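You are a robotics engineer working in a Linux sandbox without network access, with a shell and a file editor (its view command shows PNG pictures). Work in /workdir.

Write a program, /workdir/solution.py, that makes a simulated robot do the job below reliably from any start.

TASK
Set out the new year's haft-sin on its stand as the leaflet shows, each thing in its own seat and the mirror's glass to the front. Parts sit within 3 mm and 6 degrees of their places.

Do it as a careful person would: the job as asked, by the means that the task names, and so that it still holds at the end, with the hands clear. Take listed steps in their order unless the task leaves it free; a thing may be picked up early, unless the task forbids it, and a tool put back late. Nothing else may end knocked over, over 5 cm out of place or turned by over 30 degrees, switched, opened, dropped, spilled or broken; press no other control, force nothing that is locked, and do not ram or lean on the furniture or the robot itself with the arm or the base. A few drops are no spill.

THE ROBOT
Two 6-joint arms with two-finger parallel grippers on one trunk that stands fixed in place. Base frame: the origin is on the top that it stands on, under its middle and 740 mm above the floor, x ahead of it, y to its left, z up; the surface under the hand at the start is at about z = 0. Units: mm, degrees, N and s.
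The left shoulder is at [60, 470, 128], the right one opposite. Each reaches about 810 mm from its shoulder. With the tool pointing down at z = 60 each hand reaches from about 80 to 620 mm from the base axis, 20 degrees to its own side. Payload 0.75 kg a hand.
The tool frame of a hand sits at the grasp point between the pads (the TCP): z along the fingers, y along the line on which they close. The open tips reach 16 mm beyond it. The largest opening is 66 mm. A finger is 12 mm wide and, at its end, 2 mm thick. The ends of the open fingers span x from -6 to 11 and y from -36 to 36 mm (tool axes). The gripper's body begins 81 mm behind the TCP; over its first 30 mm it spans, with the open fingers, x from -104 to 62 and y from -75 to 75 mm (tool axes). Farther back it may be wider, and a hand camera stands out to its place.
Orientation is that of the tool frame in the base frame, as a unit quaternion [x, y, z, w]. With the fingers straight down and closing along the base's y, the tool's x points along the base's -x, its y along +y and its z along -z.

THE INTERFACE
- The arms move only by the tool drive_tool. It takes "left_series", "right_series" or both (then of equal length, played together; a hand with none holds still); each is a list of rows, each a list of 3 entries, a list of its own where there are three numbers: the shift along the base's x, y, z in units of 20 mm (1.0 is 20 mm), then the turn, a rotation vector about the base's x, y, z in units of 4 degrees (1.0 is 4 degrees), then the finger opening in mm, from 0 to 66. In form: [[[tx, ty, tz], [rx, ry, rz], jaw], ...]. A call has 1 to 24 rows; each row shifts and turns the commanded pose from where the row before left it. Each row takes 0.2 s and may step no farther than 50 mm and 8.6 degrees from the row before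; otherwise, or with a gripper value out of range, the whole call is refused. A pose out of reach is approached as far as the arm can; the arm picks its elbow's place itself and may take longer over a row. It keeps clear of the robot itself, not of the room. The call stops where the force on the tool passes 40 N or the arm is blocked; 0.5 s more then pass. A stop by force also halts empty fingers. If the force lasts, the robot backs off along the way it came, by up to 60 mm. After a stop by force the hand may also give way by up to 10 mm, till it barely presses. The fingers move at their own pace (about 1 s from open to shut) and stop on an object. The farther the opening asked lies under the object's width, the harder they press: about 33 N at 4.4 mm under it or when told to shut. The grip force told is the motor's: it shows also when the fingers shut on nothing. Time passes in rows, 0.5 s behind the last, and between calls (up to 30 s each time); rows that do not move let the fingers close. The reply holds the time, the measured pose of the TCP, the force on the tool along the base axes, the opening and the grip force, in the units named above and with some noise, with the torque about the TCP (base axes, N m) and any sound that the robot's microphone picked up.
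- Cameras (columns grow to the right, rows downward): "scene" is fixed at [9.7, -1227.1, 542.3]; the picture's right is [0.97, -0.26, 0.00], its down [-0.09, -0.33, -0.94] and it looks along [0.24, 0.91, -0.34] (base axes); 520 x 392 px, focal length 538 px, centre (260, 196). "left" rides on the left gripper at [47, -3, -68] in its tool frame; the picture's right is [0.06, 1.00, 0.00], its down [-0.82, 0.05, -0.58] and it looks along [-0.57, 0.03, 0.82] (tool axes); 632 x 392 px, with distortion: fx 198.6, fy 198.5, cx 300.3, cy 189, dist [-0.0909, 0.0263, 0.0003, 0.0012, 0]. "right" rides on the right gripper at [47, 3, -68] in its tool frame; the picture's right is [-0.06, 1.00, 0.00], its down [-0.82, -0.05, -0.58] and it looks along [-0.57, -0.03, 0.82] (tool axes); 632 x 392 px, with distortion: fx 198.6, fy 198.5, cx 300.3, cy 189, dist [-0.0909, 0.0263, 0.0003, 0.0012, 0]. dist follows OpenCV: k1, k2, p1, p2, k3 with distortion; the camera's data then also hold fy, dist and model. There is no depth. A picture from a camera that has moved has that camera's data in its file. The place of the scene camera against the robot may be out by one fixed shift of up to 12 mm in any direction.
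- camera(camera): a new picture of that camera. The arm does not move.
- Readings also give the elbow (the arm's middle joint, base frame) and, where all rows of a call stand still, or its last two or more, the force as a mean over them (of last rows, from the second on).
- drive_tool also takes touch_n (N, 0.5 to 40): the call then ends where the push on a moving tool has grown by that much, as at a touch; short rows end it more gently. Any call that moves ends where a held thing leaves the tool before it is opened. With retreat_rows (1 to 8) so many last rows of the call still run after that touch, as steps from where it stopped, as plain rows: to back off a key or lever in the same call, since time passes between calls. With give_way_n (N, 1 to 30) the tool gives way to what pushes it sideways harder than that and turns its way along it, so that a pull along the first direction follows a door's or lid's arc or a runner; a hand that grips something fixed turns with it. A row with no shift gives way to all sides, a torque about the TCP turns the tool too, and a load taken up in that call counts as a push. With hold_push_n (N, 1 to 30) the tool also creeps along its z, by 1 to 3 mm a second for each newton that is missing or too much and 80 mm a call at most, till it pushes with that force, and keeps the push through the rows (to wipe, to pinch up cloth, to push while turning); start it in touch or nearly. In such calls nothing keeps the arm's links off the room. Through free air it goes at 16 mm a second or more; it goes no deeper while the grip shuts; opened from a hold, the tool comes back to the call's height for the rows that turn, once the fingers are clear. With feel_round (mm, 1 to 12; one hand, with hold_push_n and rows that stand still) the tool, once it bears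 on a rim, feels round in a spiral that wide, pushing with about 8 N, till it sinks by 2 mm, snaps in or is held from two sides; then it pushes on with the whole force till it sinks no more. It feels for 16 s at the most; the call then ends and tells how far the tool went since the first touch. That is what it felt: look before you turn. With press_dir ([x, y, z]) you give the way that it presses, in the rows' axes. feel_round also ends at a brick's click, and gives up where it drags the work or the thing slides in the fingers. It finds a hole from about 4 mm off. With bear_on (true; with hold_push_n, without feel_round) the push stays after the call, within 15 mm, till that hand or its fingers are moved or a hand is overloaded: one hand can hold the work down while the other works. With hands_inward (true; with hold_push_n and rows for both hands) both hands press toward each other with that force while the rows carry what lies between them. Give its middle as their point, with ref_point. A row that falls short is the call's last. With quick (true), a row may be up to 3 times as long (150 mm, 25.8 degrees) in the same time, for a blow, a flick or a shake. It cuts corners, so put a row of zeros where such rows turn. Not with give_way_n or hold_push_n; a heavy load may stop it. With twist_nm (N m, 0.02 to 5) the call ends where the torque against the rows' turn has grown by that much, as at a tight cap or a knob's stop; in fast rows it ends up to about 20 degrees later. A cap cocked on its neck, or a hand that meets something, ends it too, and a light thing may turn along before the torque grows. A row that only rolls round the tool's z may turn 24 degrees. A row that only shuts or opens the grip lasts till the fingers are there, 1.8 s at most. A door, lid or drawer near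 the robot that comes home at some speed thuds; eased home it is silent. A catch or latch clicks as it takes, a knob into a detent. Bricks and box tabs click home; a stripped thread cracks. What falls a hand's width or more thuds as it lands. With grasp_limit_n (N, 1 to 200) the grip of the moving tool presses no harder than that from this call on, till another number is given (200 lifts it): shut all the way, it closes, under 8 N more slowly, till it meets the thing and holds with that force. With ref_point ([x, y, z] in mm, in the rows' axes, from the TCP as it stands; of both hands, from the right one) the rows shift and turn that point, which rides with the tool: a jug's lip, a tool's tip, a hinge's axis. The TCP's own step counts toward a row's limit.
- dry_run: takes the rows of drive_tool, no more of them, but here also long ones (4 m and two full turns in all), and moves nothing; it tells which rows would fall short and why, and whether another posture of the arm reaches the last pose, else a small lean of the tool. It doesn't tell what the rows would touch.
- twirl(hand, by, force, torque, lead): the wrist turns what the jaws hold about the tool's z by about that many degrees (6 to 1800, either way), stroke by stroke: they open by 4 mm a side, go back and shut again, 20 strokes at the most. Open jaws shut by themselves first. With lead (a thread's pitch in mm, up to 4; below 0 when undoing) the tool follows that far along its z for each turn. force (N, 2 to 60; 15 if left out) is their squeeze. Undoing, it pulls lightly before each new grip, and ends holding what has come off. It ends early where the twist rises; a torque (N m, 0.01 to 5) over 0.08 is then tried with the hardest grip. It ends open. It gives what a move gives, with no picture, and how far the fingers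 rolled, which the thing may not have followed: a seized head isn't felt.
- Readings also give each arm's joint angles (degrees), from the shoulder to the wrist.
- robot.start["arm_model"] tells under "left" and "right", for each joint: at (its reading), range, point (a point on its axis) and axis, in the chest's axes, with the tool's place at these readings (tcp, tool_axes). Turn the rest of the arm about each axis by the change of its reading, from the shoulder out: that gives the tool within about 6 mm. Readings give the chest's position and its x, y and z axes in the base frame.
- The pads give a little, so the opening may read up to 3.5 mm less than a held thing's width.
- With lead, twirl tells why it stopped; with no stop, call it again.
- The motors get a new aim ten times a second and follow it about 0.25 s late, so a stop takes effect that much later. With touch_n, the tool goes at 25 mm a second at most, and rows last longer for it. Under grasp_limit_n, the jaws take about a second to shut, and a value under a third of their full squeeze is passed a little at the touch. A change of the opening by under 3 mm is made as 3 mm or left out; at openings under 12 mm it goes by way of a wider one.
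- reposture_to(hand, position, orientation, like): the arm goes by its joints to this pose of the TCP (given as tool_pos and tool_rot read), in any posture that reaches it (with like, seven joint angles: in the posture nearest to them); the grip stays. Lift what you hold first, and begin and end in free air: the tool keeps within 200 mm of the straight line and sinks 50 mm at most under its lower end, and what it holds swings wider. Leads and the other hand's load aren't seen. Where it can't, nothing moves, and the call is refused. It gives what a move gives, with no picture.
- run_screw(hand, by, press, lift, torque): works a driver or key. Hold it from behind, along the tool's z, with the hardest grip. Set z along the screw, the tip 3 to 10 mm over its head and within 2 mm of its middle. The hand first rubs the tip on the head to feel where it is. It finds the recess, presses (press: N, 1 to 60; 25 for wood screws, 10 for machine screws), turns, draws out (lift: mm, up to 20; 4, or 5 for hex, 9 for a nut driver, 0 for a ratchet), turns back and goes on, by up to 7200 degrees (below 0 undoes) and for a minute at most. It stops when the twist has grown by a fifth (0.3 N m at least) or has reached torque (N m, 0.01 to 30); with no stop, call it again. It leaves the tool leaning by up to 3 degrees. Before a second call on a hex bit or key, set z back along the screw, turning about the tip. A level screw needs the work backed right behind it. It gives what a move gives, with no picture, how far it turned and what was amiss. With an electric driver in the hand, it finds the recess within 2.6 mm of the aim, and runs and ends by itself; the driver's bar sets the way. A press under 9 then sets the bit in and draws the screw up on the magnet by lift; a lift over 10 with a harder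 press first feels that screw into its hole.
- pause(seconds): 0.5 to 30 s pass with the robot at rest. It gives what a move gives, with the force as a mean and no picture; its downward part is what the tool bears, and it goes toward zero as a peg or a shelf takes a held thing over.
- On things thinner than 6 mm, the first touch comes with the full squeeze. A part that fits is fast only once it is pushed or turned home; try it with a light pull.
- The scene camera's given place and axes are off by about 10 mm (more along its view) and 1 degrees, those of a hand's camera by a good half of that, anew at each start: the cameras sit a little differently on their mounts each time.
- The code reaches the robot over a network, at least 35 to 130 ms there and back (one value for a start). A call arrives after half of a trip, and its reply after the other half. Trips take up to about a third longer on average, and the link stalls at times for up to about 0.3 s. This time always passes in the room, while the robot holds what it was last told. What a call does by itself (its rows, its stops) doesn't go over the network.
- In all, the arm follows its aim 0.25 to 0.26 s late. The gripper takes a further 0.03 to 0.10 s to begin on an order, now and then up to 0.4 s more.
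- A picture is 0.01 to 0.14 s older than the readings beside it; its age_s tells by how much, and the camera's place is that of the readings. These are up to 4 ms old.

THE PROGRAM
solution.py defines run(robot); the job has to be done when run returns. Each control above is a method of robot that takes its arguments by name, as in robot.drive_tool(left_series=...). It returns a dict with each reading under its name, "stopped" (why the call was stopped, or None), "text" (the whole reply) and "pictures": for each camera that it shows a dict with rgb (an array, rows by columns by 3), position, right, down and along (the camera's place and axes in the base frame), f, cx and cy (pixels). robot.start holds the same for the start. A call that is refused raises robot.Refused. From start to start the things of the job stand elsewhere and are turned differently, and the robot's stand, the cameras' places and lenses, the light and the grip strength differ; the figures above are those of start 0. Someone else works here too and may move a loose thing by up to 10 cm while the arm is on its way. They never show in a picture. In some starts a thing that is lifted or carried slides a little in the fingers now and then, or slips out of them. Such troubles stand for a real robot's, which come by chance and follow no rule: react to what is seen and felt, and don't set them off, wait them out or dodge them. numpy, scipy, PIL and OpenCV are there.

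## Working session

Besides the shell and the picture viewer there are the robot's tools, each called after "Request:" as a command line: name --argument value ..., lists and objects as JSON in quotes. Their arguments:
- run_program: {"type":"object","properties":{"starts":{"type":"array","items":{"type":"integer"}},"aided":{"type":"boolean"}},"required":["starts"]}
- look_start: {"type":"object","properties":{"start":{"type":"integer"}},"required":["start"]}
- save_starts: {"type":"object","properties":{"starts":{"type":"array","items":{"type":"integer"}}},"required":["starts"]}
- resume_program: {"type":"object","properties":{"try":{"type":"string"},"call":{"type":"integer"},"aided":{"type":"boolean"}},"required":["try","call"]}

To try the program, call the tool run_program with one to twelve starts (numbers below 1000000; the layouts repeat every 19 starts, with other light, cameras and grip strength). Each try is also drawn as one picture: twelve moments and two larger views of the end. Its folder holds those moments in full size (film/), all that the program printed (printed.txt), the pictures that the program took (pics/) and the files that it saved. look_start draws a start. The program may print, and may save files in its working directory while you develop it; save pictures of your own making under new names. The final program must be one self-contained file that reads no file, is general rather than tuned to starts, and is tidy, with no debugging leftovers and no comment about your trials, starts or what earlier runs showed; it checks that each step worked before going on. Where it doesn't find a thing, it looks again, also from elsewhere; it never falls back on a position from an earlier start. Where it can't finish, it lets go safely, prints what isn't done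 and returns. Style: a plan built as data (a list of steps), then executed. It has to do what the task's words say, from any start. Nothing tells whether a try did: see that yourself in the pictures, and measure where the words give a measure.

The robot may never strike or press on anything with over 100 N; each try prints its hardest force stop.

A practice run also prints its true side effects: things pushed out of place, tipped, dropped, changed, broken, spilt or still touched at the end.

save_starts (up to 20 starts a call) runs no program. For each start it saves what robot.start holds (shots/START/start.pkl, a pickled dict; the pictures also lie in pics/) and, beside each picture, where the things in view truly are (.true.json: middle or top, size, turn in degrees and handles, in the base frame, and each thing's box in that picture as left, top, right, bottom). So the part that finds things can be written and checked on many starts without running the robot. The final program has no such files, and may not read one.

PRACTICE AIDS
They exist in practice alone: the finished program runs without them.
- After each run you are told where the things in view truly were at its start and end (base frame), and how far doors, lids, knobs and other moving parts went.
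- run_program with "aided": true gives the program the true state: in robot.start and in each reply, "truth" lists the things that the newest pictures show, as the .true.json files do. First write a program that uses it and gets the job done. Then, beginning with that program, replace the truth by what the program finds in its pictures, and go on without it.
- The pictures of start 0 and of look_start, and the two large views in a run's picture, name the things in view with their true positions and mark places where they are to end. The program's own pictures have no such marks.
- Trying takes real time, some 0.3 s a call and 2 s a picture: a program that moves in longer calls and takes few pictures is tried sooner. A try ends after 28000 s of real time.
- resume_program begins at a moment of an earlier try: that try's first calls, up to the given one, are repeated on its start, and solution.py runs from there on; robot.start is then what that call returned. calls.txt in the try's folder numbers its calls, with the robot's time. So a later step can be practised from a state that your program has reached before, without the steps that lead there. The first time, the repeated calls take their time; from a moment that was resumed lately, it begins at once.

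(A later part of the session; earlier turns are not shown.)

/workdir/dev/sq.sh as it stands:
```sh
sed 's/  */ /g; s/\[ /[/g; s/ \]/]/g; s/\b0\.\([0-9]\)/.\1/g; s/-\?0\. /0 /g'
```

```bash
cd /workdir; cat runs/012_start1/dbg.txt | sh dev/sq.sh | cut -c1-200; cat tab.txt | cut -c1-330
```

```text
6/6 route left 49.27 [67.53 65.27] [282. 449. 257.] [282. 449. 257.] [330 400 255.] [330 400 255.]
8/9 route left 43.37 [59.37 65.84] [328. 402. 249.] [328. 402. 249.] [200 330 255.] [200 330 255.]
10/12 route left 46.35 [62.35 65.54] [200 331. 252.] [200 331. 252.] [170 200 255.] [170 200 255.]
12/15 route left 43.03 [59.03 65.35] [170 202. 249.] [170 202. 249.] [260 130 255.] [260 130 255.]
14/19 route left 41.28 [57.28 64.59] [259. 130 248.] [259. 130 248.] [360 110 255.] [360 110 255.]
16/22 route left 37.55 [53.55 64.] [358. 109. 244.] [358. 109. 244.] [430 150 255.] [430 150 255.]
18/25 route left 36.51 [52.51 64.22] [428. 148. 244.] [428. 148. 244.] [440 330 255.] [440 330 255.]
20/28 route left 38.37 [54.37 64.59] [441. 329. 245.] [441. 329. 245.] [420 470 255.] [420 470 255.]
22/32 route left 40.81 [56.81 65.27] [421. 469. 247.] [421. 469. 247.] [300 480 255.] [300 480 255.]
24/35 rough stand .80 [332. 122. 0 0 0 -4.]
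24/35 route left 16.89 [61.6 39.55] [301. 480 251.] [301. 480 251.] [442. 264. 231.] [442. 264. 231.]
27/44 route left 13.70 [29.7 89.55] [442. 266. 222.] [442. 266. 222.] [281. 352. 281.] [281. 352. 281.]
29/48 route left 59.59 [85.2 75.59] [281. 352. 277.] [281. 352. 277.] [301. 266. 268.] [301. 266. 268.]
31/51 route left 51.68 [67.68 89.55] [301. 267. 260.] [301. 267. 260.] [189. 309. 281.] [189. 309. 281.]
33/54 route left 36.90 [86.14 52.9] [188. 309. 278.] [188. 309. 278.] [313. 151. 244.] [313. 151. 244.]
35/58 route left 28.73 [44.73 75.59] [309. 151. 236.] [309. 151. 236.] [202. 191. 268.] [202. 191. 268.]
37/62 route left 53.81 [69.81 89.55] [202. 190 262.] [202. 190 262.] [123. 231. 281.] [123. 231. 281.]
39/64 route left 13.46 [84.72 38.07] [123. 231. 277.] [123. 231. 277.] [196. 67. 268.] [196. 67. 268.]
41/69 route left 20.14 [36.14 70.3] [194. 66. 259.] [194. 66. 259.] [280 450 260.] [280 450 260.]
43/75 route right 49.27 [67.56 65.27] [281. -449. 257.] [281. -449. 257.] [330 -400 255.] [330 -400 255.]
45/77 route right 42.35 [58.35 65.84] [328. -401. 248.] [328. -401. 248.] [200 -330 255.] [200 -330 255.]
47/81 route right 46.91 [62.91 65.54] [201. -330 252.] [201. -330 252.] [170 -200 255.] [170 -200 255.]
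49/84 route right 42.79 [58.79 65.35] [170 -202. 249.] [170 -202. 249.] [260 -130 255.] [260 -130 255.]
51/87 route right 40.12 [56.12 64.59] [259. -131. 246.] [259. -131. 246.] [360 -110 255.] [360 -110 255.]
53/90 route right 38.35 [54.35 64.] [359. -110 245.] [359. -110 245.] [430 -150 255.] [430 -150 255.]
55/93 route right 35.17 [51.17 64.22] [429. -150 243.] [429. -150 243.] [440 -330 255.] [440 -330 255.]
57/97 route right 38.48 [54.48 64.59] [441. -329. 245.] [441. -329. 245.] [420 -470 255.] [420 -470 255.]
59/100 route right 41.60 [57.6 65.27] [422. -470 248.] [422. -470 248.] [300 -480 255.] [300 -480 255.]
61/103 rough stand .89 [344. 98. 0 0 0 0.]
61/103 route right 8.33 [61.91 24.33] [301. -481. 252.] [301. -481. 252.] [385. -4. 216.] [390 0 216.]
64/113 route right .22 [8.39 88.22] [390 -1. 201.] [387. -3. 201.] [341. -138. 280.] [341. -138. 280.]
66/117 route right 58.33 [88.43 74.33] [344. -137. 280.] [344. -137. 280.] [343. -49. 266.] [343. -49. 266.]
68/120 route right 58.74 [74.74 88.22] [344. -51. 267.] [344. -51. 267.] [241. -114. 280.] [241. -114. 280.]
70/124 route right 8.33 [91.53 24.33] [243. -113. 283.] [243. -113. 283.] [299. 0 216.] [299. 0 216.]
72/127 route right 8.07 [24.07 74.33] [299. 0 216.] [299. 0 216.] [230 4. 266.] [230 4. 266.]
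74/130 route right 18.57 [70.26 34.57] [231. 5. 262.] [231. 5. 262.] [161. -51. 280.] [161. -51. 280.]
76/132 route right 8.33 [34.97 24.33] [162. -49. 281.] [162. -49. 281.] [240 70 216.] [240 70 216.]
78/136 fingers left 132 .94 [4.52 3.4 -4.55 .64 .27 -.13]
78/136 fingers left 118 .92 [4.32 3.46 -4.11 .82 .13 .02]
78/136 fingers left 111 .93 [4.29 3.4 -4.04 .6 .27 -.07]
78/136 fingers left 126 .90 [4.51 3.46 -4.5 .7 .26 -.1]
78/136 fingers left 112 .88 [4.35 3.41 -4.17 .55 .22 -.13]
78/136 fingers left 117 .98 [4.27 3.4 -4.05 .51 .24 -.13]
78/136 fingers right 100 .81 [-3.27 -.41 -1.1 .14 .24 .45]
78/136 fingers right 109 .95 [-3.51 -.44 -.55 .02 .31 .28]
78/136 fingers right 103 .96 [-3.72 -.47 -.18 -.19 .26 -.01]
78/136 fingers right 120 .96 [-3.27 -.42 -1.11 -.01 .27 .4]
78/136 fingers right 106 .93 [-3.49 -.45 -.64 -.04 .23 .27]
78/136 fingers right 100 .93 [-3.67 -.43 -.35 -.08 .16 .11]
78/136 calibrated [332. 592.14 0.] [.06 .28 .74] 
 [[0 0 0 0 0 0 0 0 0 -4.18 -3.66 4.44 -.36 -.16 .16]
 [0 0 0 0 0 0 0 0 0 3.58 .34 .93 .04 -.12 -.18]]
78/136 stand 583 .97 [-14.42 -8.75 -1.5 .52 2.56 2.74]
78/136 stand 323 .95 [-10.5 -5.83 -7.51 1.07 2.34 2.34]
78/136 stand 558 .98 [-1.27 -.89 -5.79 2.17 1.57 2.44]
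78/136 stand 595 .96 [-.63 .53 -1.92 2.04 1.64 2.46]
78/136 stand 735 .95 [-1.35 3.84 -.18 2.26 1.96 2.97]
78/136 stand 480 .77 [-11.53 -3.29 -1.18 1. 2.71 2.72]
78/136 stand 426 .61 [-10.05 -3.48 6.98 .52 3.1 1.22]
78/136 stand 573 .93 [-15.63 -14.18 -2.31 .43 1.51 1.4]
78/136 stand 662 .97 [-10.25 -5.52 -6.33 1.38 1.76 1.86]
78/136 stand 519 .92 [-2.65 3.49 -17.4 2.83 1.28 3.07]
78/136 stand 790 .99 [-1.68 2.26 -3.91 2.48 1.73 2.88]
78/136 stand 706 .97 [7.55 8.76 -7.07 3.1 .6 4.]
78/136 stand 480 .78 [14.96 14.38 -.74 2.71 -.01 4.38]
78/136 stand 676 .97 [5.9 9.35 .23 2.81 .6 4.34]
78/136 stand 337 .96 [-10.73 8.91 -6.48 -.67 -.13 .43]
78/136 stand 302 .96 [-7.98 12.78 1.22 -.19 -.57 .44]
78/136 stand 412 .93 [-8.19 11.95 -.14 -.38 -.41 .29]
78/136 stand 724 .94 [-7.57 11.41 -1.7 -.44 -.4 .26]
78/136 stand 361 .79 [-9.04 8.74 -6.28 -.68 -.28 .33]
78/136 stand 426 .60 [-7.26 10.05 1.56 -.23 2.04 -.05]
78/136 stand 559 .91 [-4.5 11.04 -3.11 -.56 -.73 -.04]
78/136 stand 628 .94 [-4.81 11.65 -1.39 -.4 -.77 .02]
78/136 stand 468 .82 [-6.9 8.25 3.55 -.58 -.11 -.13]
78/136 stand 733 .97 [-6.15 12.68 .22 -.32 -.79 .19]
78/136 stand 686 .98 [-6.36 13.3 1.74 -.27 -.62 .14]
78/136 stand 515 .90 [-7.17 14.23 3.45 -.18 -.46 .18]
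78/136 stand 837 .96 [-7.63 13.47 1.56 -.2 -.43 .15]
78/136 calibrated [339.11 108.6 -.39] [.21 .85 14.25] 
 [[.36 -.37 .31 -.07 -2.73 1.15 -1.66 .33 -.28 -3.69 -3.57 4.58 -.43 -.25 .15]
 [-.49 -.15 .21 .59 .17 .29 1.66 -.33 -.34 3.67 -.04 .96 -.19 -.27 -.27]]
78/136 fingers left 133 .94 [.53 .21 -.2 .23 .04 .04]
78/136 fingers left 118 .92 [.34 .27 .22 .46 -.09 .22]
78/136 fingers left 112 .94 [.29 .21 .37 .19 .06 .1]
78/136 fingers left 126 .91 [.54 .3 -.16 .42 .06 .13]
78/136 fingers left 111 .87 [.37 .21 .18 .15 0 .04]
78/136 fingers left 118 .99 [.32 .21 .27 .19 .05 .13]
78/136 fingers right 100 .81 [.06 .03 -.37 0 .01 .23]
78/136 fingers right 108 .94 [-.19 0 .21 -.1 .08 .07]
78/136 fingers right 103 .96 [-.41 -.04 .59 -.31 .01 -.21]
78/136 fingers right 120 .96 [.06 .01 -.37 -.14 .03 .16]
78/136 fingers right 108 .93 [-.16 -.01 .1 -.16 .02 .05]
78/136 fingers right 100 .93 [-.35 .01 .4 -.18 -.08 -.06]
78/136 calibrated [339.11 108.6 -.39] [.21 .85 14.25] 
 [[.36 -.38 .31 -.07 -2.73 1.14 -1.65 .33 -.28 -3.69 -3.58 4.58 -.43 -.25 .14]
 [-.49 -.15 .21 .59 .17 .3 1.65 -.33 -.34 3.67 -.05 .95 -.19 -.27 -.28]]
78/136 stand 593 .97 [.11 -.02 -.27 .01 -.24 -.02]
78/136 stand 321 .94 [-.11 -.78 -.36 -.26 -.08 -.23]
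78/136 stand 553 .98 [.01 -.35 .16 -.03 .08 -.04]
78/136 stand 592 .96 [-.1 -.4 .53 0 .04 .03]
78/136 stand 736 .95 [.36 .26 .25 .02 .16 .02]
78/136 stand 481 .77 [.45 -.13 -.88 -.1 .03 -.09]
78/136 stand 425 .61 [-.66 .49 2.6 .35 1.52 -.17]
78/136 stand 571 .93 [-.09 .18 -.01 .17 -.01 .1]
78/136 stand 661 .97 [.21 -.02 .26 .04 -.04 .04]
78/136 stand 520 .92 [.11 .63 -.63 .16 .08 .09]
78/136 stand 794 .99 [-.07 -.32 .2 .12 .1 .08]
78/136 stand 706 .97 [-.52 -.18 .16 .1 .18 .01]
78/136 stand 536 .88 [-.11 -.69 -.42 .07 .17 -.02]
78/136 stand 677 .97 [.37 .05 -.77 -.08 -.03 .07]
78/136 stand 333 .95 [-.2 .31 -.56 .03 .08 .1]
78/136 stand 302 .96 [.16 -.36 .87 .05 -.04 .06]
78/136 stand 410 .93 [-.32 -.33 .76 -.05 .05 .02]
78/136 stand 721 .94 [-.16 .17 -.02 0 .09 .07]
78/136 stand 359 .79 [-.09 .43 -.32 .08 .07 .08]
78/136 stand 603 .86 [.6 .07 .17 -.06 -.15 -.02]
78/136 stand 561 .91 [.49 .64 -.49 -.07 .08 -.06]
78/136 stand 625 .94 [.1 .2 -.09 -.03 .1 -.03]
78/136 stand 487 .87 [.3 .11 -.32 -.07 .06 -.04]
78/136 stand 733 .97 [.31 .05 -.23 .01 .04 -.01]
78/136 stand 687 .98 [.14 .02 -.19 -.03 .07 -.03]
78/136 stand 517 .91 [.12 -.1 .02 -.03 .21 -.02]
78/136 stand 836 .96 [-.01 .13 -.18 .02 .11 .01]
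78/136 calibrated [339.11 109.04 -.31] [.19 .63 7.11] 
 [[.3 -.36 .27 -.06 -2.71 1.15 -2.05 .59 -.38 -3.67 -3.61 4.48 -.44 -.26 .14]
 [-.44 -.1 .19 .58 .16 .28 2.05 -.59 .12 3.6 .07 1.03 -.21 -.29 -.26]]
78/136 cand candlestick [514.37 345.97 7.51] .71 .72 .79 114
78/136 cand candlestick [182.54 54.58 .61] .62 .65 .73 148
78/136 cand candlestick [402.93 414.58 -.46] .43 .34 .31 56
78/136 cand candlestick [133.3 335.53 -.74] .40 .35 .31 61
78/136 cand candle [512.84 33.04 6.22] .83 .84 .83 84
78/136 cand candle [513.79 -35.97 5.91] .83 .84 .78 93
78/136 cand candle [354.01 536.46 .39] .58 .58 .35 29
78/136 cand candle [503.32 400.55 3.89] .58 .55 .29 24
78/136 cand mirror [506.28 -177.18 7.32] .70 .79 .96 263
78/136 cand oleaster bowl [281.86 -127.81 5.71] .75 .86 .49 169
78/136 cand sprout bowl [246.5 340.94 4.96] .70 .66 .55 116
78/136 cand pudding bowl [423.39 -249.87 6.83] .69 .81 .82 349
78/136 cand blue egg [516.82 267.13 7.88] .85 .86 .80 187
78/136 cand blue egg [36.34 -433.56 1.86] .56 .50 .18 21
78/136 cand blue egg [150.49 418.99 1.36] .54 .49 .18 41
78/136 cand red egg [356.26 546.77 .51] .96 .95 .76 140
78/136 cand red egg [510.98 409.03 7.77] .82 .80 .32 49
78/136 cand red egg [510.38 36.27 -2.87] .69 .65 .32 55
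78/136 cand purple bowl [144.28 -293.93 .88] .67 .76 .64 270
78/136 cand purple bowl [133.13 -295.6 -1.39] .30 .55 .33 139
78/136 cand purple bowl [136.62 -280.96 4.49] .27 .43 .33 142
78/136 cand coin bowl [408.55 418.18 -1.42] .76 .56 .44 162
78/136 cand yellow bowl [138.52 339.56 1.04] .68 .76 .83 395
78/136 cand yellow bowl [403.36 418.8 4.99] .43 .01 .75 289
78/136 cand yellow bowl [516.83 352.78 -.68] .41 .37 .29 94
78/136 cand sumac bowl [139.04 -112.89 1.12] .91 .96 .92 326
78/136 cand sumac bowl [431.86 -239.67 -.68] .24 .16 .30 120
78/136 cand sumac bowl [425.42 -263.71 4.07] .22 .14 .41 198
78/136 cand garlic [438.68 -114.59 4.42] .85 .88 .59 51
78/136 cand garlic [177.99 -633.09 1.35] .58 .56 .45 42
78/136 cand garlic [175.41 -560.41 4.51] .53 .47 .49 54
78/136 cand apple [513.7 408.69 6.89] .86 .85 .88 112
78/136 cand apple [357.51 547.82 -2.5] .73 .69 .30 45
78/136 cand apple [283.89 -134.41 9.23] .54 .60 .44 57
78/136 found sumac bowl [139.04 -112.89 1.12] .88
78/136 found apple [513.7 408.69 6.89] .75
78/136 found mirror [506.28 -177.18 7.32] .75
78/136 found red egg [356.26 546.77 .51] .72
78/136 found candle [512.84 33.04 6.22] .70
78/136 found blue egg [516.82 267.13 7.88] .69
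78/136 found pudding bowl [423.39 -249.87 6.83] .67
78/136 found candle [513.79 -35.97 5.91] .66
78/136 found yellow bowl [138.52 339.56 1.04] .63
78/136 found candlestick [514.37 345.97 7.51] .56
78/136 found garlic [438.68 -114.59 4.42] .52
78/136 found purple bowl [144.28 -293.93 .88] .49
78/136 found candlestick [182.54 54.58 .61] .48
78/136 found oleaster bowl [281.86 -127.81 5.71] .42
78/136 found sprout bowl [246.5 340.94 4.96] .39
78/136 found coin bowl [408.55 418.18 -1.42] .33
78/136 end cpu 38.10
===== 0 scene [    9.7 -1227.1   542.3] (392, 520, 3) 538.5 L [344.4, 75.0, 221.9] R [313.9, -161.9, 256.9] 198.6 (392, 632, 3) chest [0.1, 0.1, 128.1] [60.0, 470.0, 0.0]
  arched mirror          [505, -275, 81] [100, 12, 150] -90 0 6 sr 
  blue coin bowl         [383, 367, 25] [57, 57, 37] -141 0 6 slr 
  blue wooden egg        [440, 245, 33] [38, 38, 48] -90 0 9 sr 
  brass candlestick      [260, 270, 40] [34, 34, 67] 117 0 6 slr 
  brass candlestick      [493, 271, 40] [34, 34, 67] -91 0 6 sr 
  garlic bulb            [340, -201, 26] [41, 41, 40] 34 0 6 slr 
  haft-sin stand         [336, 10, 24] [336, 216, 35] -90 0 6 slr 
  pink pudding bowl      [438, -294, 23] [57, 57, 34] 80 0 6 sl 
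  red candle             [510, -135, 49] [13, 13, 86] -90 0 6 slr 
  red candle             [510, -65, 49] [13, 13, 86] -90 0 6 slr 
  red wooden egg         [470, 325, 33] [38, 38, 48] -90 0 9 sr 
  small purple bowl      [228, -321, 23] [57, 54, 34] 35 0 6 slr 
  small red apple        [350, 235, 26] [43, 43, 39] -90 0 6 slr 
  small yellow bowl      [271, 346, 23] [57, 54, 34] -84 0 6 slr 
  teal sprout bowl       [75, 126, 31] [57, 57, 62] -129 0 0 s 
  white sumac bowl       [482, -409, 21] [57, 57, 41] 33 0 0 sl 
===== 1 scene [-84.1 997.7 441.1] (392, 520, 3) 517.1 L [349.9, 229.3, 223.6] R [338.0, -97.4, 222.2] 198.6 (392, 632, 3) chest [0.0, -0.1, 127.9] [60.0, 470.0, 0.0]
  arched mirror          [505, -175, 81] [100, 12, 150] -90 0 6 slr 
  blue coin bowl         [399, 420, 25] [57, 57, 37] -115 0 6 slr 
  blue wooden egg        [513, 268, 30] [38, 38, 48] 124 0 6 slr 
  brass candlestick      [510, 348, 40] [34, 34, 67] 8 0 6 slr 
  garlic bulb            [435, -112, 26] [41, 41, 40] -90 0 6 slr 
  green oleaster bowl    [280, -127, 27] [57, 57, 42] 137 0 6 slr 
  haft-sin stand         [336, 110, 24] [336, 216, 35] -90 0 6 slr 
  pink pudding bowl      [422, -248, 23] [57, 57, 34] -175 0 6 slr 
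  red candle             [510, -35, 49] [13, 13, 86] -90 0 6 sr 
  red candle             [510, 35, 49] [13, 13, 86] -90 0 6 s 
  red wooden egg         [351, 548, 24] [38, 38, 48] 155 0 0 sl 
  small purple bowl      [143, -294, 17] [57, 54, 34] 154 0 0 s 
  small red apple        [508, 410, 26] [43, 43, 39] 113 0 6 sr 
  small yellow bowl      [134, 339, 17] [57, 54, 34] -120 0 0 s 
  teal sprout bowl       [243, 340, 37] [57, 57, 62] 58 0 6 sl 
  white sumac bowl       [137, -113, 21] [57, 57, 41] -33 0 0 s 
===== 2 scene [-302.5 -582.3  544.3] (392, 520, 3) 494.4 L [338.2, 100.7, 222.0] R [304.6, -178.1, 243.9] 198.6 (392, 632, 3) chest [0.1, 0.0, 128.0] [60.0, 470.0, 0.0]
  arched mirror          [505, -275, 81] [100, 12, 150] -90 0 6 slr 
  blue coin bowl         [520, 318, 25] [57, 57, 37] -43 0 6 s 
  blue wooden egg        [486, 5, 30] [38, 38, 48] 2 0 6 sl 
  brass candlestick      [410, 342, 40] [34, 34, 67] -8 0 6 slr 
  brass candlestick      [489, 222, 40] [34, 34, 67] 33 0 6 slr 
  garlic bulb            [437, -278, 26] [41, 41, 40] 113 0 6 slr 
  green oleaster bowl    [187, -326, 23] [57, 57, 42] -11 8 -3 sr 
  pink pudding bowl      [346, -220, 23] [57, 57, 34] -46 0 6 slr 
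  red candle             [510, -135, 49] [13, 13, 86] -90 0 6 sr 
  red candle             [510, -65, 49] [13, 13, 86] -90 0 6 sr 
  red wooden egg         [483, 459, 24] [38, 38, 48] 30 0 0 slr 
  small purple bowl      [336, -323, 23] [57, 54, 34] -128 0 6 slr 
  small red apple        [320, 308, 26] [43, 43, 39] -6 0 6 slr 
  small yellow bowl      [340, 451, 17] [57, 54, 34] 28 0 0 sl 
  teal sprout bowl       [228, 351, 37] [57, 57, 62] 120 0 6 sl 
  white sumac bowl       [146, -101, 21] [57, 57, 41] -30 0 0 sr 
< truncated lines 230-292 >
...-90 0 6 sr 
  red wooden egg         [470, 375, 33] [38, 38, 48] -90 0 9 sr 
  small purple bowl      [53, -219, 17] [57, 54, 34] -48 0 0 s 
  small yellow bowl      [265, 380, 23] [57, 54, 34] -90 0 6 sl 
  teal sprout bowl       [117, 290, 31] [57, 57, 62] 40 0 0 s 
  white sumac bowl       [129, -31, 21] [57, 57, 41] 2 0 0 s 
===== 7 scene [ -501.4 -1372.2   646.6] (392, 520, 3) 538.5 L [343.5, 79.9, 222.3] R [321.0, -144.5, 223.2] 198.6 (392, 632, 3) chest [-0.1, -0.2, 128.0] [60.0, 470.0, 0.0]
  arched mirror          [505, -275, 81] [100, 12, 150] -90 0 6 sr 
  blue coin bowl         [363, 424, 19] [57, 57, 37] 176 0 0 sl 
  blue wooden egg        [257, 241, 30] [38, 38, 48] 98 0 6 slr 
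  brass candlestick      [494, 108, 40] [34, 34, 67] -147 0 6 sl 
  brass candlestick      [526, 18, 40] [34, 34, 67] 28 0 6 sl 
  garlic bulb            [419, -243, 26] [41, 41, 40] 75 0 6 slr 
  green oleaster bowl    [115, -12, 21] [57, 57, 42] 78 0 0 s 
  pink pudding bowl      [373, -336, 23] [57, 57, 34] 144 0 6 slr 
  red candle             [510, -135, 49] [13, 13, 86] -90 0 6 slr 
  red candle             [510, -65, 49] [13, 13, 86] -90 0 6 sr 
  red wooden egg         [410, 308, 30] [38, 38, 48] 162 0 6 slr 
  small purple bowl      [107, -190, 17] [57, 54, 34] -172 0 0 s 
  small red apple        [341, 271, 26] [43, 43, 39] 14 0 6 slr 
  small yellow bowl      [161, 333, 17] [57, 54, 34] -28 0 0 s 
  teal sprout bowl       [126, 109, 31] [57, 57, 62] -24 0 0 s 
  white sumac bowl       [329, -232, 27] [57, 57, 41] 12 0 6 slr 
===== 8 scene [  60.2 -829.7  373.1] (392, 520, 3) 538.5 L [331.1, 123.4, 253.5] R [319.1, -150.5, 223.0] 198.6 (392, 632, 3) chest [-0.0, -0.0, 127.9] [60.0, 470.0, 0.0]
  arched mirror          [505, -275, 81] [100, 12, 150] -90 0 6 slr 
  blue coin bowl         [158, 331, 19] [57, 57, 37] -73 0 0 s 
  blue wooden egg        [301, 339, 30] [38, 38, 48] 79 0 6 slr 
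  brass candlestick      [443, 463, 34] [34, 34, 67] 179 0 0 slr 
  brass candlestick      [512, 7, 40] [34, 34, 67] -149 0 6 slr 
  garlic bulb            [426, -216, 26] [41, 41, 40] -135 0 6 slr 
  green oleaster bowl    [355, -215, 27] [57, 57, 42] -90 0 6 slr 
  haft-sin stand         [336, 10, 24] [336, 216, 35] -90 0 6 slr 
  pink pudding bowl      [246, -211, 23] [57, 57, 34] -26 0 6 slr 
  red candle             [510, -135, 49] [13, 13, 86] -90 0 6 slr 
  red candle             [510, -65, 49] [13, 13, 86] -90 0 6 sr 
  red wooden egg         [337, 223, 30] [38, 38, 48] 132 0 6 slr 
  small purple bowl      [324, -388, 19] [57, 54, 34] 147 8 -3 slr 
  small red apple        [168, 148, 20] [43, 43, 39] 72 0 0 s 
  teal sprout bowl       [265, 235, 37] [57, 57, 62] -90 0 6 slr 
  white sumac bowl       [445, -299, 27] [57, 57, 41] -111 0 6 slr 
===== 9 scene [  86.4 1021.7  333.8] (392, 520, 3) 538.5 L [402.5, 582.8, 221.2] R [397.4, -388.0, 224.7] 198.6 (392, 632, 3) chest [-0.0, -0.1, 128.0] [60.0, 470.0, 0.0]
  arched mirror          [505, -325, 81] [100, 12, 150] -90 0 6 sr 
  blue coin bowl         [431, 406, 19] [57, 57, 37] 110 0 0 sl 
  blue wooden egg        [440, 195, 33] [38, 38, 48] -90 0 8 sl 
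  brass candlestick      [389, 162, 40] [34, 34, 67] 172 0 6 sl 
  brass candlestick      [515, 172, 40] [34, 34, 67] -107 0 6 slr 
  garlic bulb            [355, -257, 26] [41, 41, 40] -142 0 6 sr 
  green oleaster bowl    [306, -463, 21] [57, 57, 42] -76 0 0 sr 
  pink pudding bowl      [270, -259, 23] [57, 57, 34] -7 0 6 sr 
  red candle             [510, -185, 49] [13, 13, 86] -90 0 6 s 
  red candle             [510, -115, 49] [13, 13, 86] -90 0 6 sr 
  red wooden egg         [314, 171, 30] [38, 38, 48] 71 0 6 s 
  small purple bowl      [204, -439, 18] [57, 54, 34] 28 5 -2 s 
  small red apple        [87, 51, 20] [43, 43, 39] 131 0 0 s 
  small yellow bowl      [233, 276, 23] [57, 54, 34] -124 0 6 s 
  teal sprout bowl       [501, -28, 37] [57, 57, 62] -90 0 6 sr 
  white sumac bowl       [238, -348, 27] [57, 57, 41] -12 0 6 s 
===== 10 scene [-435.4 1130.4  674.6] (392, 520, 3) 538.5 L [306.3, 177.7, 288.5] R [344.4, -67.6, 221.1] 198.6 (392, 632, 3) chest [-0.0, 0.0, 127.7] [60.0, 470.0, 0.0]
  arched mirror          [505, -175, 81] [100, 12, 150] -90 0 6 slr 
  blue coin bowl         [483, 555, 19] [57, 57, 37] 136 0 0 sl 
  blue wooden egg        [357, 321, 30] [38, 38, 48] -25 0 6 slr 
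  brass candlestick      [501, 356, 40] [34, 34, 67] 100 0 6 sr 
  brass candlestick      [525, 301, 40] [34, 34, 67] -23 0 6 sl 
  garlic bulb            [446, -113, 26] [41, 41, 40] 44 0 6 sr 
  green oleaster bowl    [282, -112, 27] [57, 57, 42] -32 0 6 slr 
  pink pudding bowl      [424, -235, 23] [57, 57, 34] 109 0 6 slr 
  red candle             [510, -35, 49] [13, 13, 86] -90 0 6 sr 
  red candle             [510, 35, 49] [13, 13, 86] -90 0 6 slr 
  red wooden egg         [261, 401, 30] [38, 38, 48] 120 0 6 sl 
  small purple bowl      [319, -309, 17] [57, 54, 34] 20 0 0 slr 
  small red apple        [86, 296, 20] [43, 43, 39] -174 0 0 s 
  small yellow bowl      [125, 158, 17] [57, 54, 34] 100 0 0 sl 
  teal sprout bowl       [382, 421, 37] [57, 57, 62] 44 0 6 sl 
  white sumac bowl       [151, -86, 21] [57, 57, 41] -131 0 0 sl 
===== 11 scene [ 163.4 -844.6  370.7] (392, 520, 3) 414.3 L [339.0, 96.6, 222.1] R [296.1, -193.7, 288.1] 198.6 (392, 632, 3) chest [-0.0, 0.1, 128.0] [60.0, 470.0, 0.0]
  arched mirror          [505, -275, 81] [100, 12, 150] -90 0 6 sr 
  blue coin bowl         [285, 426, 19] [57, 57, 37] 40 0 0 sl 
  blue wooden egg        [497, 78, 30] [38, 38, 48] -144 0 6 sl 
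  brass candlestick      [304, 266, 40] [34, 34, 67] 176 0 6 slr 
  brass candlestick      [506, -1, 40] [34, 34, 67] 35 0 6 sl 
  garlic bulb            [433, -237, 26] [41, 41, 40] 98 0 6 slr 
  green oleaster bowl    [355, -215, 27] [57, 57, 42] -90 0 6 slr 
  pink pudding bowl      [427, -328, 23] [57, 57, 34] 12 0 6 slr 
  red candle             [510, -135, 49] [13, 13, 86] -90 0 6 slr 
  red candle             [510, -65, 49] [13, 13, 86] -90 0 6 s 
  red wooden egg         [326, 325, 30] [38, 38, 48] 76 0 6 slr 
  small purple bowl      [345, -305, 23] [57, 54, 34] 109 0 6 slr 
  small red apple        [504, 410, 20] [43, 43, 39] 103 3 -1 slr 
  small yellow bowl      [233, 306, 23] [57, 54, 34] -122 0 6 sl 
  teal sprout bowl       [179, 125, 31] [57, 57, 62] -88 0 0 slr 
  white sumac bowl       [133, -192, 21] [57, 57, 41] 78 0 0 s 
===== 12 scene [-136.9 1164.5  607.7] (392, 520, 3) 538.5 L [340.7, 89.7, 221.2] R [330.0, -122.7, 222.7] 198.6 (392, 632, 3) chest [0.0, 0.2, 128.0] [60.0, 470.0, 0.0]
  arched mirror          [505, -275, 81] [100, 12, 150] -90 0 6 slr 
  blue coin bowl         [531, 238, 25] [57, 57, 37] 133 0 6 sl 
  blue wooden egg        [373, 270, 30] [38, 38, 48] 50 0 6 slr 
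  brass candlestick      [392, 365, 40] [34, 34, 67] -93 0 6 slr 
  brass candlestick      [507, 3, 40] [34, 34, 67] 18 0 6 slr 
  garlic bulb            [449, -231, 26] [41, 41, 40] 178 0 6 slr 
  green oleaster bowl    [114, -33, 21] [57, 57, 42] 75 0 0 s 
  pink pudding bowl      [417, -449, 17] [57, 57, 34] 152 0 0 lr 
  red candle             [510, -135, 49] [13, 13, 86] -90 0 6 sr 
  red candle             [510, -65, 49] [13, 13, 86] -90 0 6 sr 
  red wooden egg         [470, 325, 33] [38, 38, 48] -90 0 9 sl 
  small purple bowl      [295, -437, 17] [57, 54, 34] 146 0 0 sr 
  small red apple        [309, 268, 26] [43, 43, 39] 173 0 6 slr 
  small yellow bowl      [279, 465, 17] [57, 54, 34] -7 0 0 sl 
  teal sprout bowl       [140, 129, 31] [57, 57, 62] -32 0 0 s 
  white sumac bowl       [265, -215, 27] [57, 57, 41] -90 0 6 slr 
===== 13 scene [ 151.1 -862.3  414.6] (392, 520, 3) 417.5 L [338.4, 99.2, 222.3] R [307.7, -173.5, 271.2] 198.6 (392, 632, 3) chest [0.1, -0.1, 128.0] [60.0, 470.0, 0.0]
  arched mirror          [505, -275, 81] [100, 12, 150] -90 0 6 slr 
  blue coin bowl         [355, 330, 25] [57, 57, 37] -90 0 6 slr 
  blue wooden egg        [440, 245, 33] [38, 38, 48] -90 0 9 sr 
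  brass candlestick      [527, 273, 40] [34, 34, 67] 46 0 6 slr 
  brass candlestick      [529, 182, 40] [34, 34, 67] -73 0 6 slr 
  garlic bulb            [502, 25, 26] [41, 41, 40] 122 0 6 sl 
  green oleaster bowl    [441, -229, 27] [57, 57, 42] -110 0 6 slr 
  pink pudding bowl      [132, -182, 17] [57, 57, 34] 147 0 0 s 
  red candle             [510, -135, 49] [13, 13, 86] -90 0 6 sr 
  red candle             [510, -65, 49] [13, 13, 86] -90 0 6 s 
  red wooden egg         [470, 325, 33] [38, 38, 48] -90 0 9 sr 
  small purple bowl      [272, -256, 23] [57, 54, 34] -10 0 6 slr 
  small red apple        [151, 211, 20] [43, 43, 39] -177 0 0 s 
  small yellow bowl      [312, 466, 17] [57, 54, 34] 12 0 0 sl 
  teal sprout bowl       [260, 286, 37] [57, 57, 62] 95 0 6 slr 
  white sumac bowl       [174, -340, 21] [57, 57, 41] 16 0 0 sr 
===== 14 scene [130.  987.7 330.6] (392, 520, 3) 529.5 L [278.9, 73.4, 276.8] R [295.0, -195.0, 291.8] 198.6 (392, 632, 3) chest [0.0, -0.1, 128.0] [60.0, 470.0, 0.0]
  arched mirror          [505, -275, 81] [100, 12, 150] -90 0 6 sr 
  blue coin bowl         [247, 437, 19] [57, 57, 37] 65 0 0 sl 
  blue wooden egg        [378, 301, 30] [38, 38, 48] -69 0 6 slr 
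  brass candlestick      [283, 219, 40] [34, 34, 67] -48 0 6 slr 
  brass candlestick      [509, -9, 40] [34, 34, 67] -88 0 6 sl 
  garlic bulb            [422, -298, 26] [41, 41, 40] -112 0 6 slr 
  green oleaster bowl    [320, -206, 27] [57, 57, 42] -11 0 6 slr 
  pink pudding bowl      [383, -433, 17] [57, 57, 34] -20 0 0 slr 
  red candle             [510, -135, 49] [13, 13, 86] -90 0 6 sr 
  red candle             [510, -65, 49] [13, 13, 86] -90 0 6 slr 
  red wooden egg         [496, 270, 30] [38, 38, 48] -112 0 6 sr 
  small purple bowl      [43, -313, 17] [57, 54, 34] -59 0 0 s 
  small red apple        [523, 155, 26] [43, 43, 39] 122 0 6 slr 
  small yellow bowl      [231, 301, 23] [57, 54, 34] 94 0 6 sl 
  teal sprout bowl       [380, 464, 31] [57, 57, 62] 139 0 0 sl 
  white sumac bowl       [235, -266, 27] [57, 57, 41] 79 0 6 slr 
===== 15 scene [ -248.9 -1181.1   631.7] (392, 520, 3) 538.5 L [327.7, 132.1, 223.3] R [329.1, -124.3, 248.3] 198.6 (392, 632, 3) chest [0.0, 0.0, 127.9] [60.0, 470.0, 0.0]
  arched mirror          [505, -275, 81] [100, 12, 150] -90 0 6 slr 
  blue coin bowl         [132, 332, 19] [57, 57, 37] 83 0 0 s 
  blue wooden egg        [512, 156, 30] [38, 38, 48] 102 0 6 sl 
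  brass candlestick      [526, 229, 40] [34, 34, 67] -134 0 6 sl 
  brass candlestick      [532, 331, 40] [34, 34, 67] -71 0 6 sr 
  garlic bulb            [395, -235, 26] [41, 41, 40] 126 0 6 slr 
  green oleaster bowl    [153, -32, 21] [57, 57, 42] 118 0 0 s 
  pink pudding bowl      [299, -449, 17] [57, 57, 34] -155 0 0 sr 
  red candle             [510, -135, 49] [13, 13, 86] -90 0 6 sr 
  red candle             [510, -65, 49] [13, 13, 86] -90 0 6 slr 
  red wooden egg         [349, 438, 24] [38, 38, 48] 153 0 0 sl 
  small purple bowl      [404, -322, 23] [57, 54, 34] -42 0 6 slr 
  small red apple        [532, 427, 20] [43, 43, 39] 179 0 0 sr 
  small yellow bowl      [228, 290, 23] [57, 54, 34] 78 0 6 sl 
  teal sprout bowl       [159, 163, 31] [57, 57, 62] -32 0 0 s 
  white sumac bowl       [101, -189, 21] [57, 57, 41] 38 0 0 s 
===== 16 scene [124.8 843.9 389.5] (392, 520, 3) 482.5 L [346.8, 62.6, 221.7] R [338.2, -244.8, 248.3] 198.6 (392, 632, 3) chest [-0.0, 0.1, 128.1] [60.0, 470.0, 0.0]
  arched mirror          [505, -275, 81] [100, 12, 150] -90 0 6 slr 
  blue coin bowl         [361, 366, 25] [57, 57, 37] 83 0 6 sl 
  blue wooden egg        [256, 242, 30] [38, 38, 48] 97 0 6 sl 
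  brass candlestick      [524, 130, 40] [34, 34, 67] 52 0 6 slr 
  brass candlestick      [529, 68, 40] [34, 34, 67] -49 0 6 sl 
  cream tray             [380, 10, 12] [760, 350, 24] -90 0 0 slr 
  garlic bulb            [327, -214, 26] [41, 41, 40] -113 0 6 slr 
  haft-sin stand         [336, 10, 24] [336, 216, 35] -90 0 6 slr 
  pink pudding bowl      [367, -414, 17] [57, 57, 34] -54 0 0 slr 
  red candle             [510, -135, 49] [13, 13, 86] -90 0 6 sr 
  red candle             [510, -65, 49] [13, 13, 86] -90 0 6 sl 
  red wooden egg         [504, 233, 30] [38, 38, 48] 136 0 6 sr 
  small purple bowl      [155, -58, 17] [57, 54, 34] 46 0 0 s 
  small yellow bowl      [343, 253, 23] [57, 54, 34] -23 0 6 slr 
  teal sprout bowl       [148, 89, 31] [57, 57, 62] -163 0 0 s 
  white sumac bowl       [279, -308, 27] [57, 57, 41] 174 0 6 slr 
===== 17 scene [ -55.  -822.3  494.8] (392, 520, 3) 449.0 L [327.8, 131.9, 256.2] R [316.7, -155.8, 276.2] 198.6 (392, 632, 3) chest [-0.0, -0.2, 127.9] [60.0, 470.0, 0.0]
  arched mirror          [505, -275, 81] [100, 12, 150] -90 0 6 sr 
  blue coin bowl         [345, 269, 25] [57, 57, 37] 113 0 6 lr 
  blue wooden egg        [500, 108, 30] [38, 38, 48] -87 0 6 sl 
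  brass candlestick      [531, 328, 40] [34, 34, 67] -76 0 6 slr 
  brass candlestick      [532, 17, 40] [34, 34, 67] -141 0 6 sl 
  garlic bulb            [231, -441, 20] [41, 41, 40] -161 0 0 sr 
  green oleaster bowl    [390, -223, 27] [57, 57, 42] 158 0 6 slr 
  pink pudding bowl      [397, -303, 23] [57, 57, 34] -175 0 6 slr 
  red candle             [510, -135, 49] [13, 13, 86] -90 0 6 sr 
  red candle             [510, -65, 49] [13, 13, 86] -90 0 6 sr 
  red wooden egg         [470, 325, 33] [38, 38, 48] -90 0 8 sr 
  small purple bowl      [265, -310, 23] [57, 54, 34] -90 0 6 sr 
  small red apple        [330, 465, 20] [43, 43, 39] -58 0 0 sl 
  small yellow bowl      [122, 318, 17] [57, 54, 34] -11 0 0 s 
  teal sprout bowl       [265, 235, 37] [57, 57, 62] -90 0 6 slr 
  white sumac bowl       [115, -130, 21] [57, 57, 41] 64 0 0 s 
===== 18 scene [ 213.  -817.3  549.3] (392, 520, 3) 380.7 L [283.6, 52.9, 268.5] R [299.4, -187.8, 271.1] 198.6 (392, 632, 3) chest [-0.1, 0.1, 127.9] [60.0, 470.0, 0.0]
  arched mirror          [505, -275, 81] [100, 12, 150] -90 0 6 slr 
  blue coin bowl         [368, 239, 25] [57, 57, 37] 104 0 6 sr 
  blue wooden egg        [490, 100, 30] [38, 38, 48] -90 0 6 sl 
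  brass candlestick      [483, 19, 40] [34, 34, 67] 151 0 6 sl 
  brass candlestick      [526, 179, 40] [34, 34, 67] -41 0 6 sl 
  garlic bulb            [435, -212, 26] [41, 41, 40] -90 0 6 sr 
  green oleaster bowl    [158, -217, 21] [57, 57, 42] -86 0 0 sr 
  pink pudding bowl      [330, -212, 23] [57, 57, 34] 156 0 6 slr 
  red candle             [510, -135, 49] [13, 13, 86] -90 0 6 sr 
  red candle             [510, -65, 49] [13, 13, 86] -90 0 6 slr 
  red wooden egg         [470, 325, 33] [38, 38, 48] -90 0 9 sr 
  small purple bowl      [429, -327, 23] [57, 54, 34] 146 0 6 slr 
  small red apple        [251, 260, 26] [43, 43, 39] -117 0 6 slr 
  small yellow bowl      [168, 223, 17] [57, 54, 34] 77 0 0 slr 
  teal sprout bowl       [430, 444, 31] [57, 57, 62] -39 0 0 sr 
  white sumac bowl       [56, -176, 21] [57, 57, 41] 61 0 0 s 
```

View /workdir/start0/pics/000_left.png

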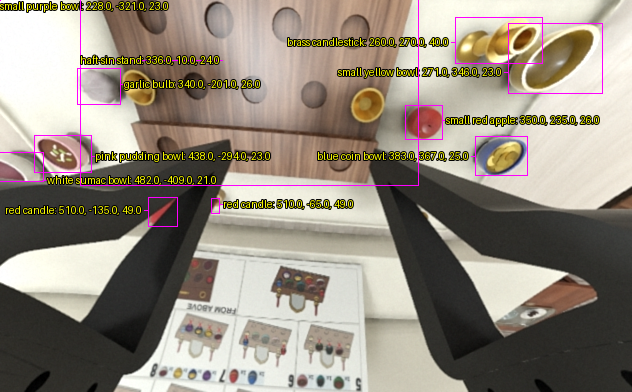

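```bash
cd /workdir; grep -E "found|calibrated|^ \[" runs/012_start8/dbg.txt | tail -21 | sh dev/sq.sh | cut -c1-200; ls runs/012_start8 runs/012_start8/pics | head -60 | tr '\n' ' '; cat runs/012_start8/printed.txt | head -50; cat shots/0/pics/000_scene.true.json | head -c 1800; ls shots/0 shots/0/pics
```

```text
 [[-.73 .44 .23 -.17 1.58 -4.7 1.33 1.64 2.8 1.18 4.19 -2.1 -.4 -.57 .11]
 [.31 .1 -.26 1.96 -2.6 -.87 -1.33 -1.64 -1.11 -7.02 .6 7.56 .07 -.26 .13]]
78/134 calibrated [337.14 14.4 .77] [.24 .82 2.54] 
 [[-.64 .44 .23 -.17 1.59 -4.7 2.14 1.55 2.75 1.12 4.14 -2.22 -.41 -.56 .11]
 [.2 .12 -.25 1.95 -2.6 -.87 -2.14 -1.55 -1.05 -7.05 .6 7.52 .07 -.26 .13]]
78/134 found sumac bowl [450.74 -293.01 6.55] .89
78/134 found red egg [335.51 227.31 6.65] .82
78/134 found blue egg [297.42 342.85 5.65] .78
78/134 found candle [512.44 -128.17 6.63] .74
78/134 found candle [511.8 -58.69 6.33] .66
78/134 found apple [167.42 150.14 2.12] .65
78/134 found mirror [509.77 -268.49 6.32] .65
78/134 found candlestick [437.58 468.44 .23] .63
78/134 found candlestick [513.42 13.88 5.64] .60
78/134 found oleaster bowl [359.11 -210.42 6.5] .57
78/134 found purple bowl [331.3 -384.43 .53] .53
78/134 found yellow bowl [77.07 124.4 1.32] .47
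78/134 found garlic [431.04 -214.31 2.25] .46
78/134 found coin bowl [153.18 336.72 -2.57] .39
78/134 found sprout bowl [263.8 238.12 6.66] .29
78/134 found pudding bowl [250.89 -206.93 -1.03] .25
runs/012_start8: calls.txt dbg.txt film film.png log.pkl pics printed.txt solution.py  runs/012_start8/pics: 000_left.json 000_left.png 000_right.json 000_right.png 000_scene.json 000_scene.png 002_left.json 002_left.png 004_right.json 004_right.png 009_left.json 009_left.png 012_left.json 012_left.png 014_left.json 014_left.png 017_left.json 017_left.png 019_left.json 019_left.png 022_left.json 022_left.png 024_left.json 024_left.png 027_left.json 027_left.png 029_left.json 029_left.png 033_left.json 033_left.png 036_left.json 036_left.png 038_left.json 038_left.png 041_left.json 041_left.png 043_left.json 043_left.png 046_left.json 046_left.png 048_left.json 048_left.png 051_left.json 051_left.png 056_right.json 056_right.png 059_right.json 059_right.png 061_right.json {"time_s": 0.0, "things": [{"name": "white sumac bowl", "centre": [482.0, -409.0, 21.0], "size": [57.0, 57.0, 41.0], "yaw": 33.0, "tilt": 0, "foot_top_z": [0.0, 41.0], "box": [378, 286, 409, 312]}, {"name": "small yellow bowl", "centre": [271.0, 346.0, 23.0], "size": [57.0, 54.0, 34.0], "yaw": -84.0, "tilt": 0, "foot_top_z": [6.0, 40.0], "box": [204, 182, 222, 196]}, {"name": "blue coin bowl", "centre": [383.0, 367.0, 25.0], "size": [57.0, 57.0, 37.0], "yaw": -141.0, "tilt": 0, "foot_top_z": [6.0, 43.0], "box": [238, 177, 256, 190]}, {"name": "small purple bowl", "centre": [228.0, -321.0, 23.0], "size": [57.0, 54.0, 34.0], "yaw": 35.0, "tilt": 0, "foot_top_z": [6.0, 40.0], "box": [237, 279, 266, 306]}, {"name": "pink pudding bowl", "centre": [438.0, -294.0, 23.0], "size": [57.0, 57.0, 34.0], "yaw": 80.0, "tilt":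 0, "foot_top_z": [6.0, 40.0], "box": [334, 261, 361, 285]}, {"name": "teal sprout bowl", "centre": [75.0, 126.0, 31.0], "size": [57.0, 57.0, 62.0], "yaw": -129.0, "tilt": 0, "foot_top_z": [0.0, 62.0], "box": [143, 204, 154, 231]}, {"name": "small red apple", "centre": [350.0, 235.0, 26.0], "size": [43.0, 43.0, 39.0], "yaw": -90.0, "tilt": 0, "foot_top_z": [6.0, 45.0], "box": [239, 190, 254, 202]}, {"name": "garlic bulb", "centre": [340.0, -201.0, 26.0], "size": [41.0, 41.0, 40.0], "yaw": 34.0, "tilt": 0, "foot_top_z": [6.0, 46.0], "box": [279, 251, 298, 270]}, {"name": "red wooden egg", "centre": [470.0, 325.0, 33.0], "size": [38.0, 38.0, 48.0], "yaw": -90.0, "tilt": 0, "foot_top_z": [9.0, 57.0], "box": [271, 175, 283, 188]}, {"name": "blue wooden egg", "centre": [440.0, 245.0, 33.0], "size": [38.0, 38.0, 48.0], "yaw": -90.0, "tilt": 0, "foot_top_z": [9.0, 57.0], "box": [269, 183, 281, 197]}, {"name": "arched mirror", "centre": [505.0, -275.0, 81.0], "size": [10shots/0:
pics
start.pkl

shots/0/pics:
000_left.json
000_left.png
000_left.true.json
000_right.json
000_right.png
000_right.true.json
000_scene.json
000_scene.png
000_scene.true.json
```

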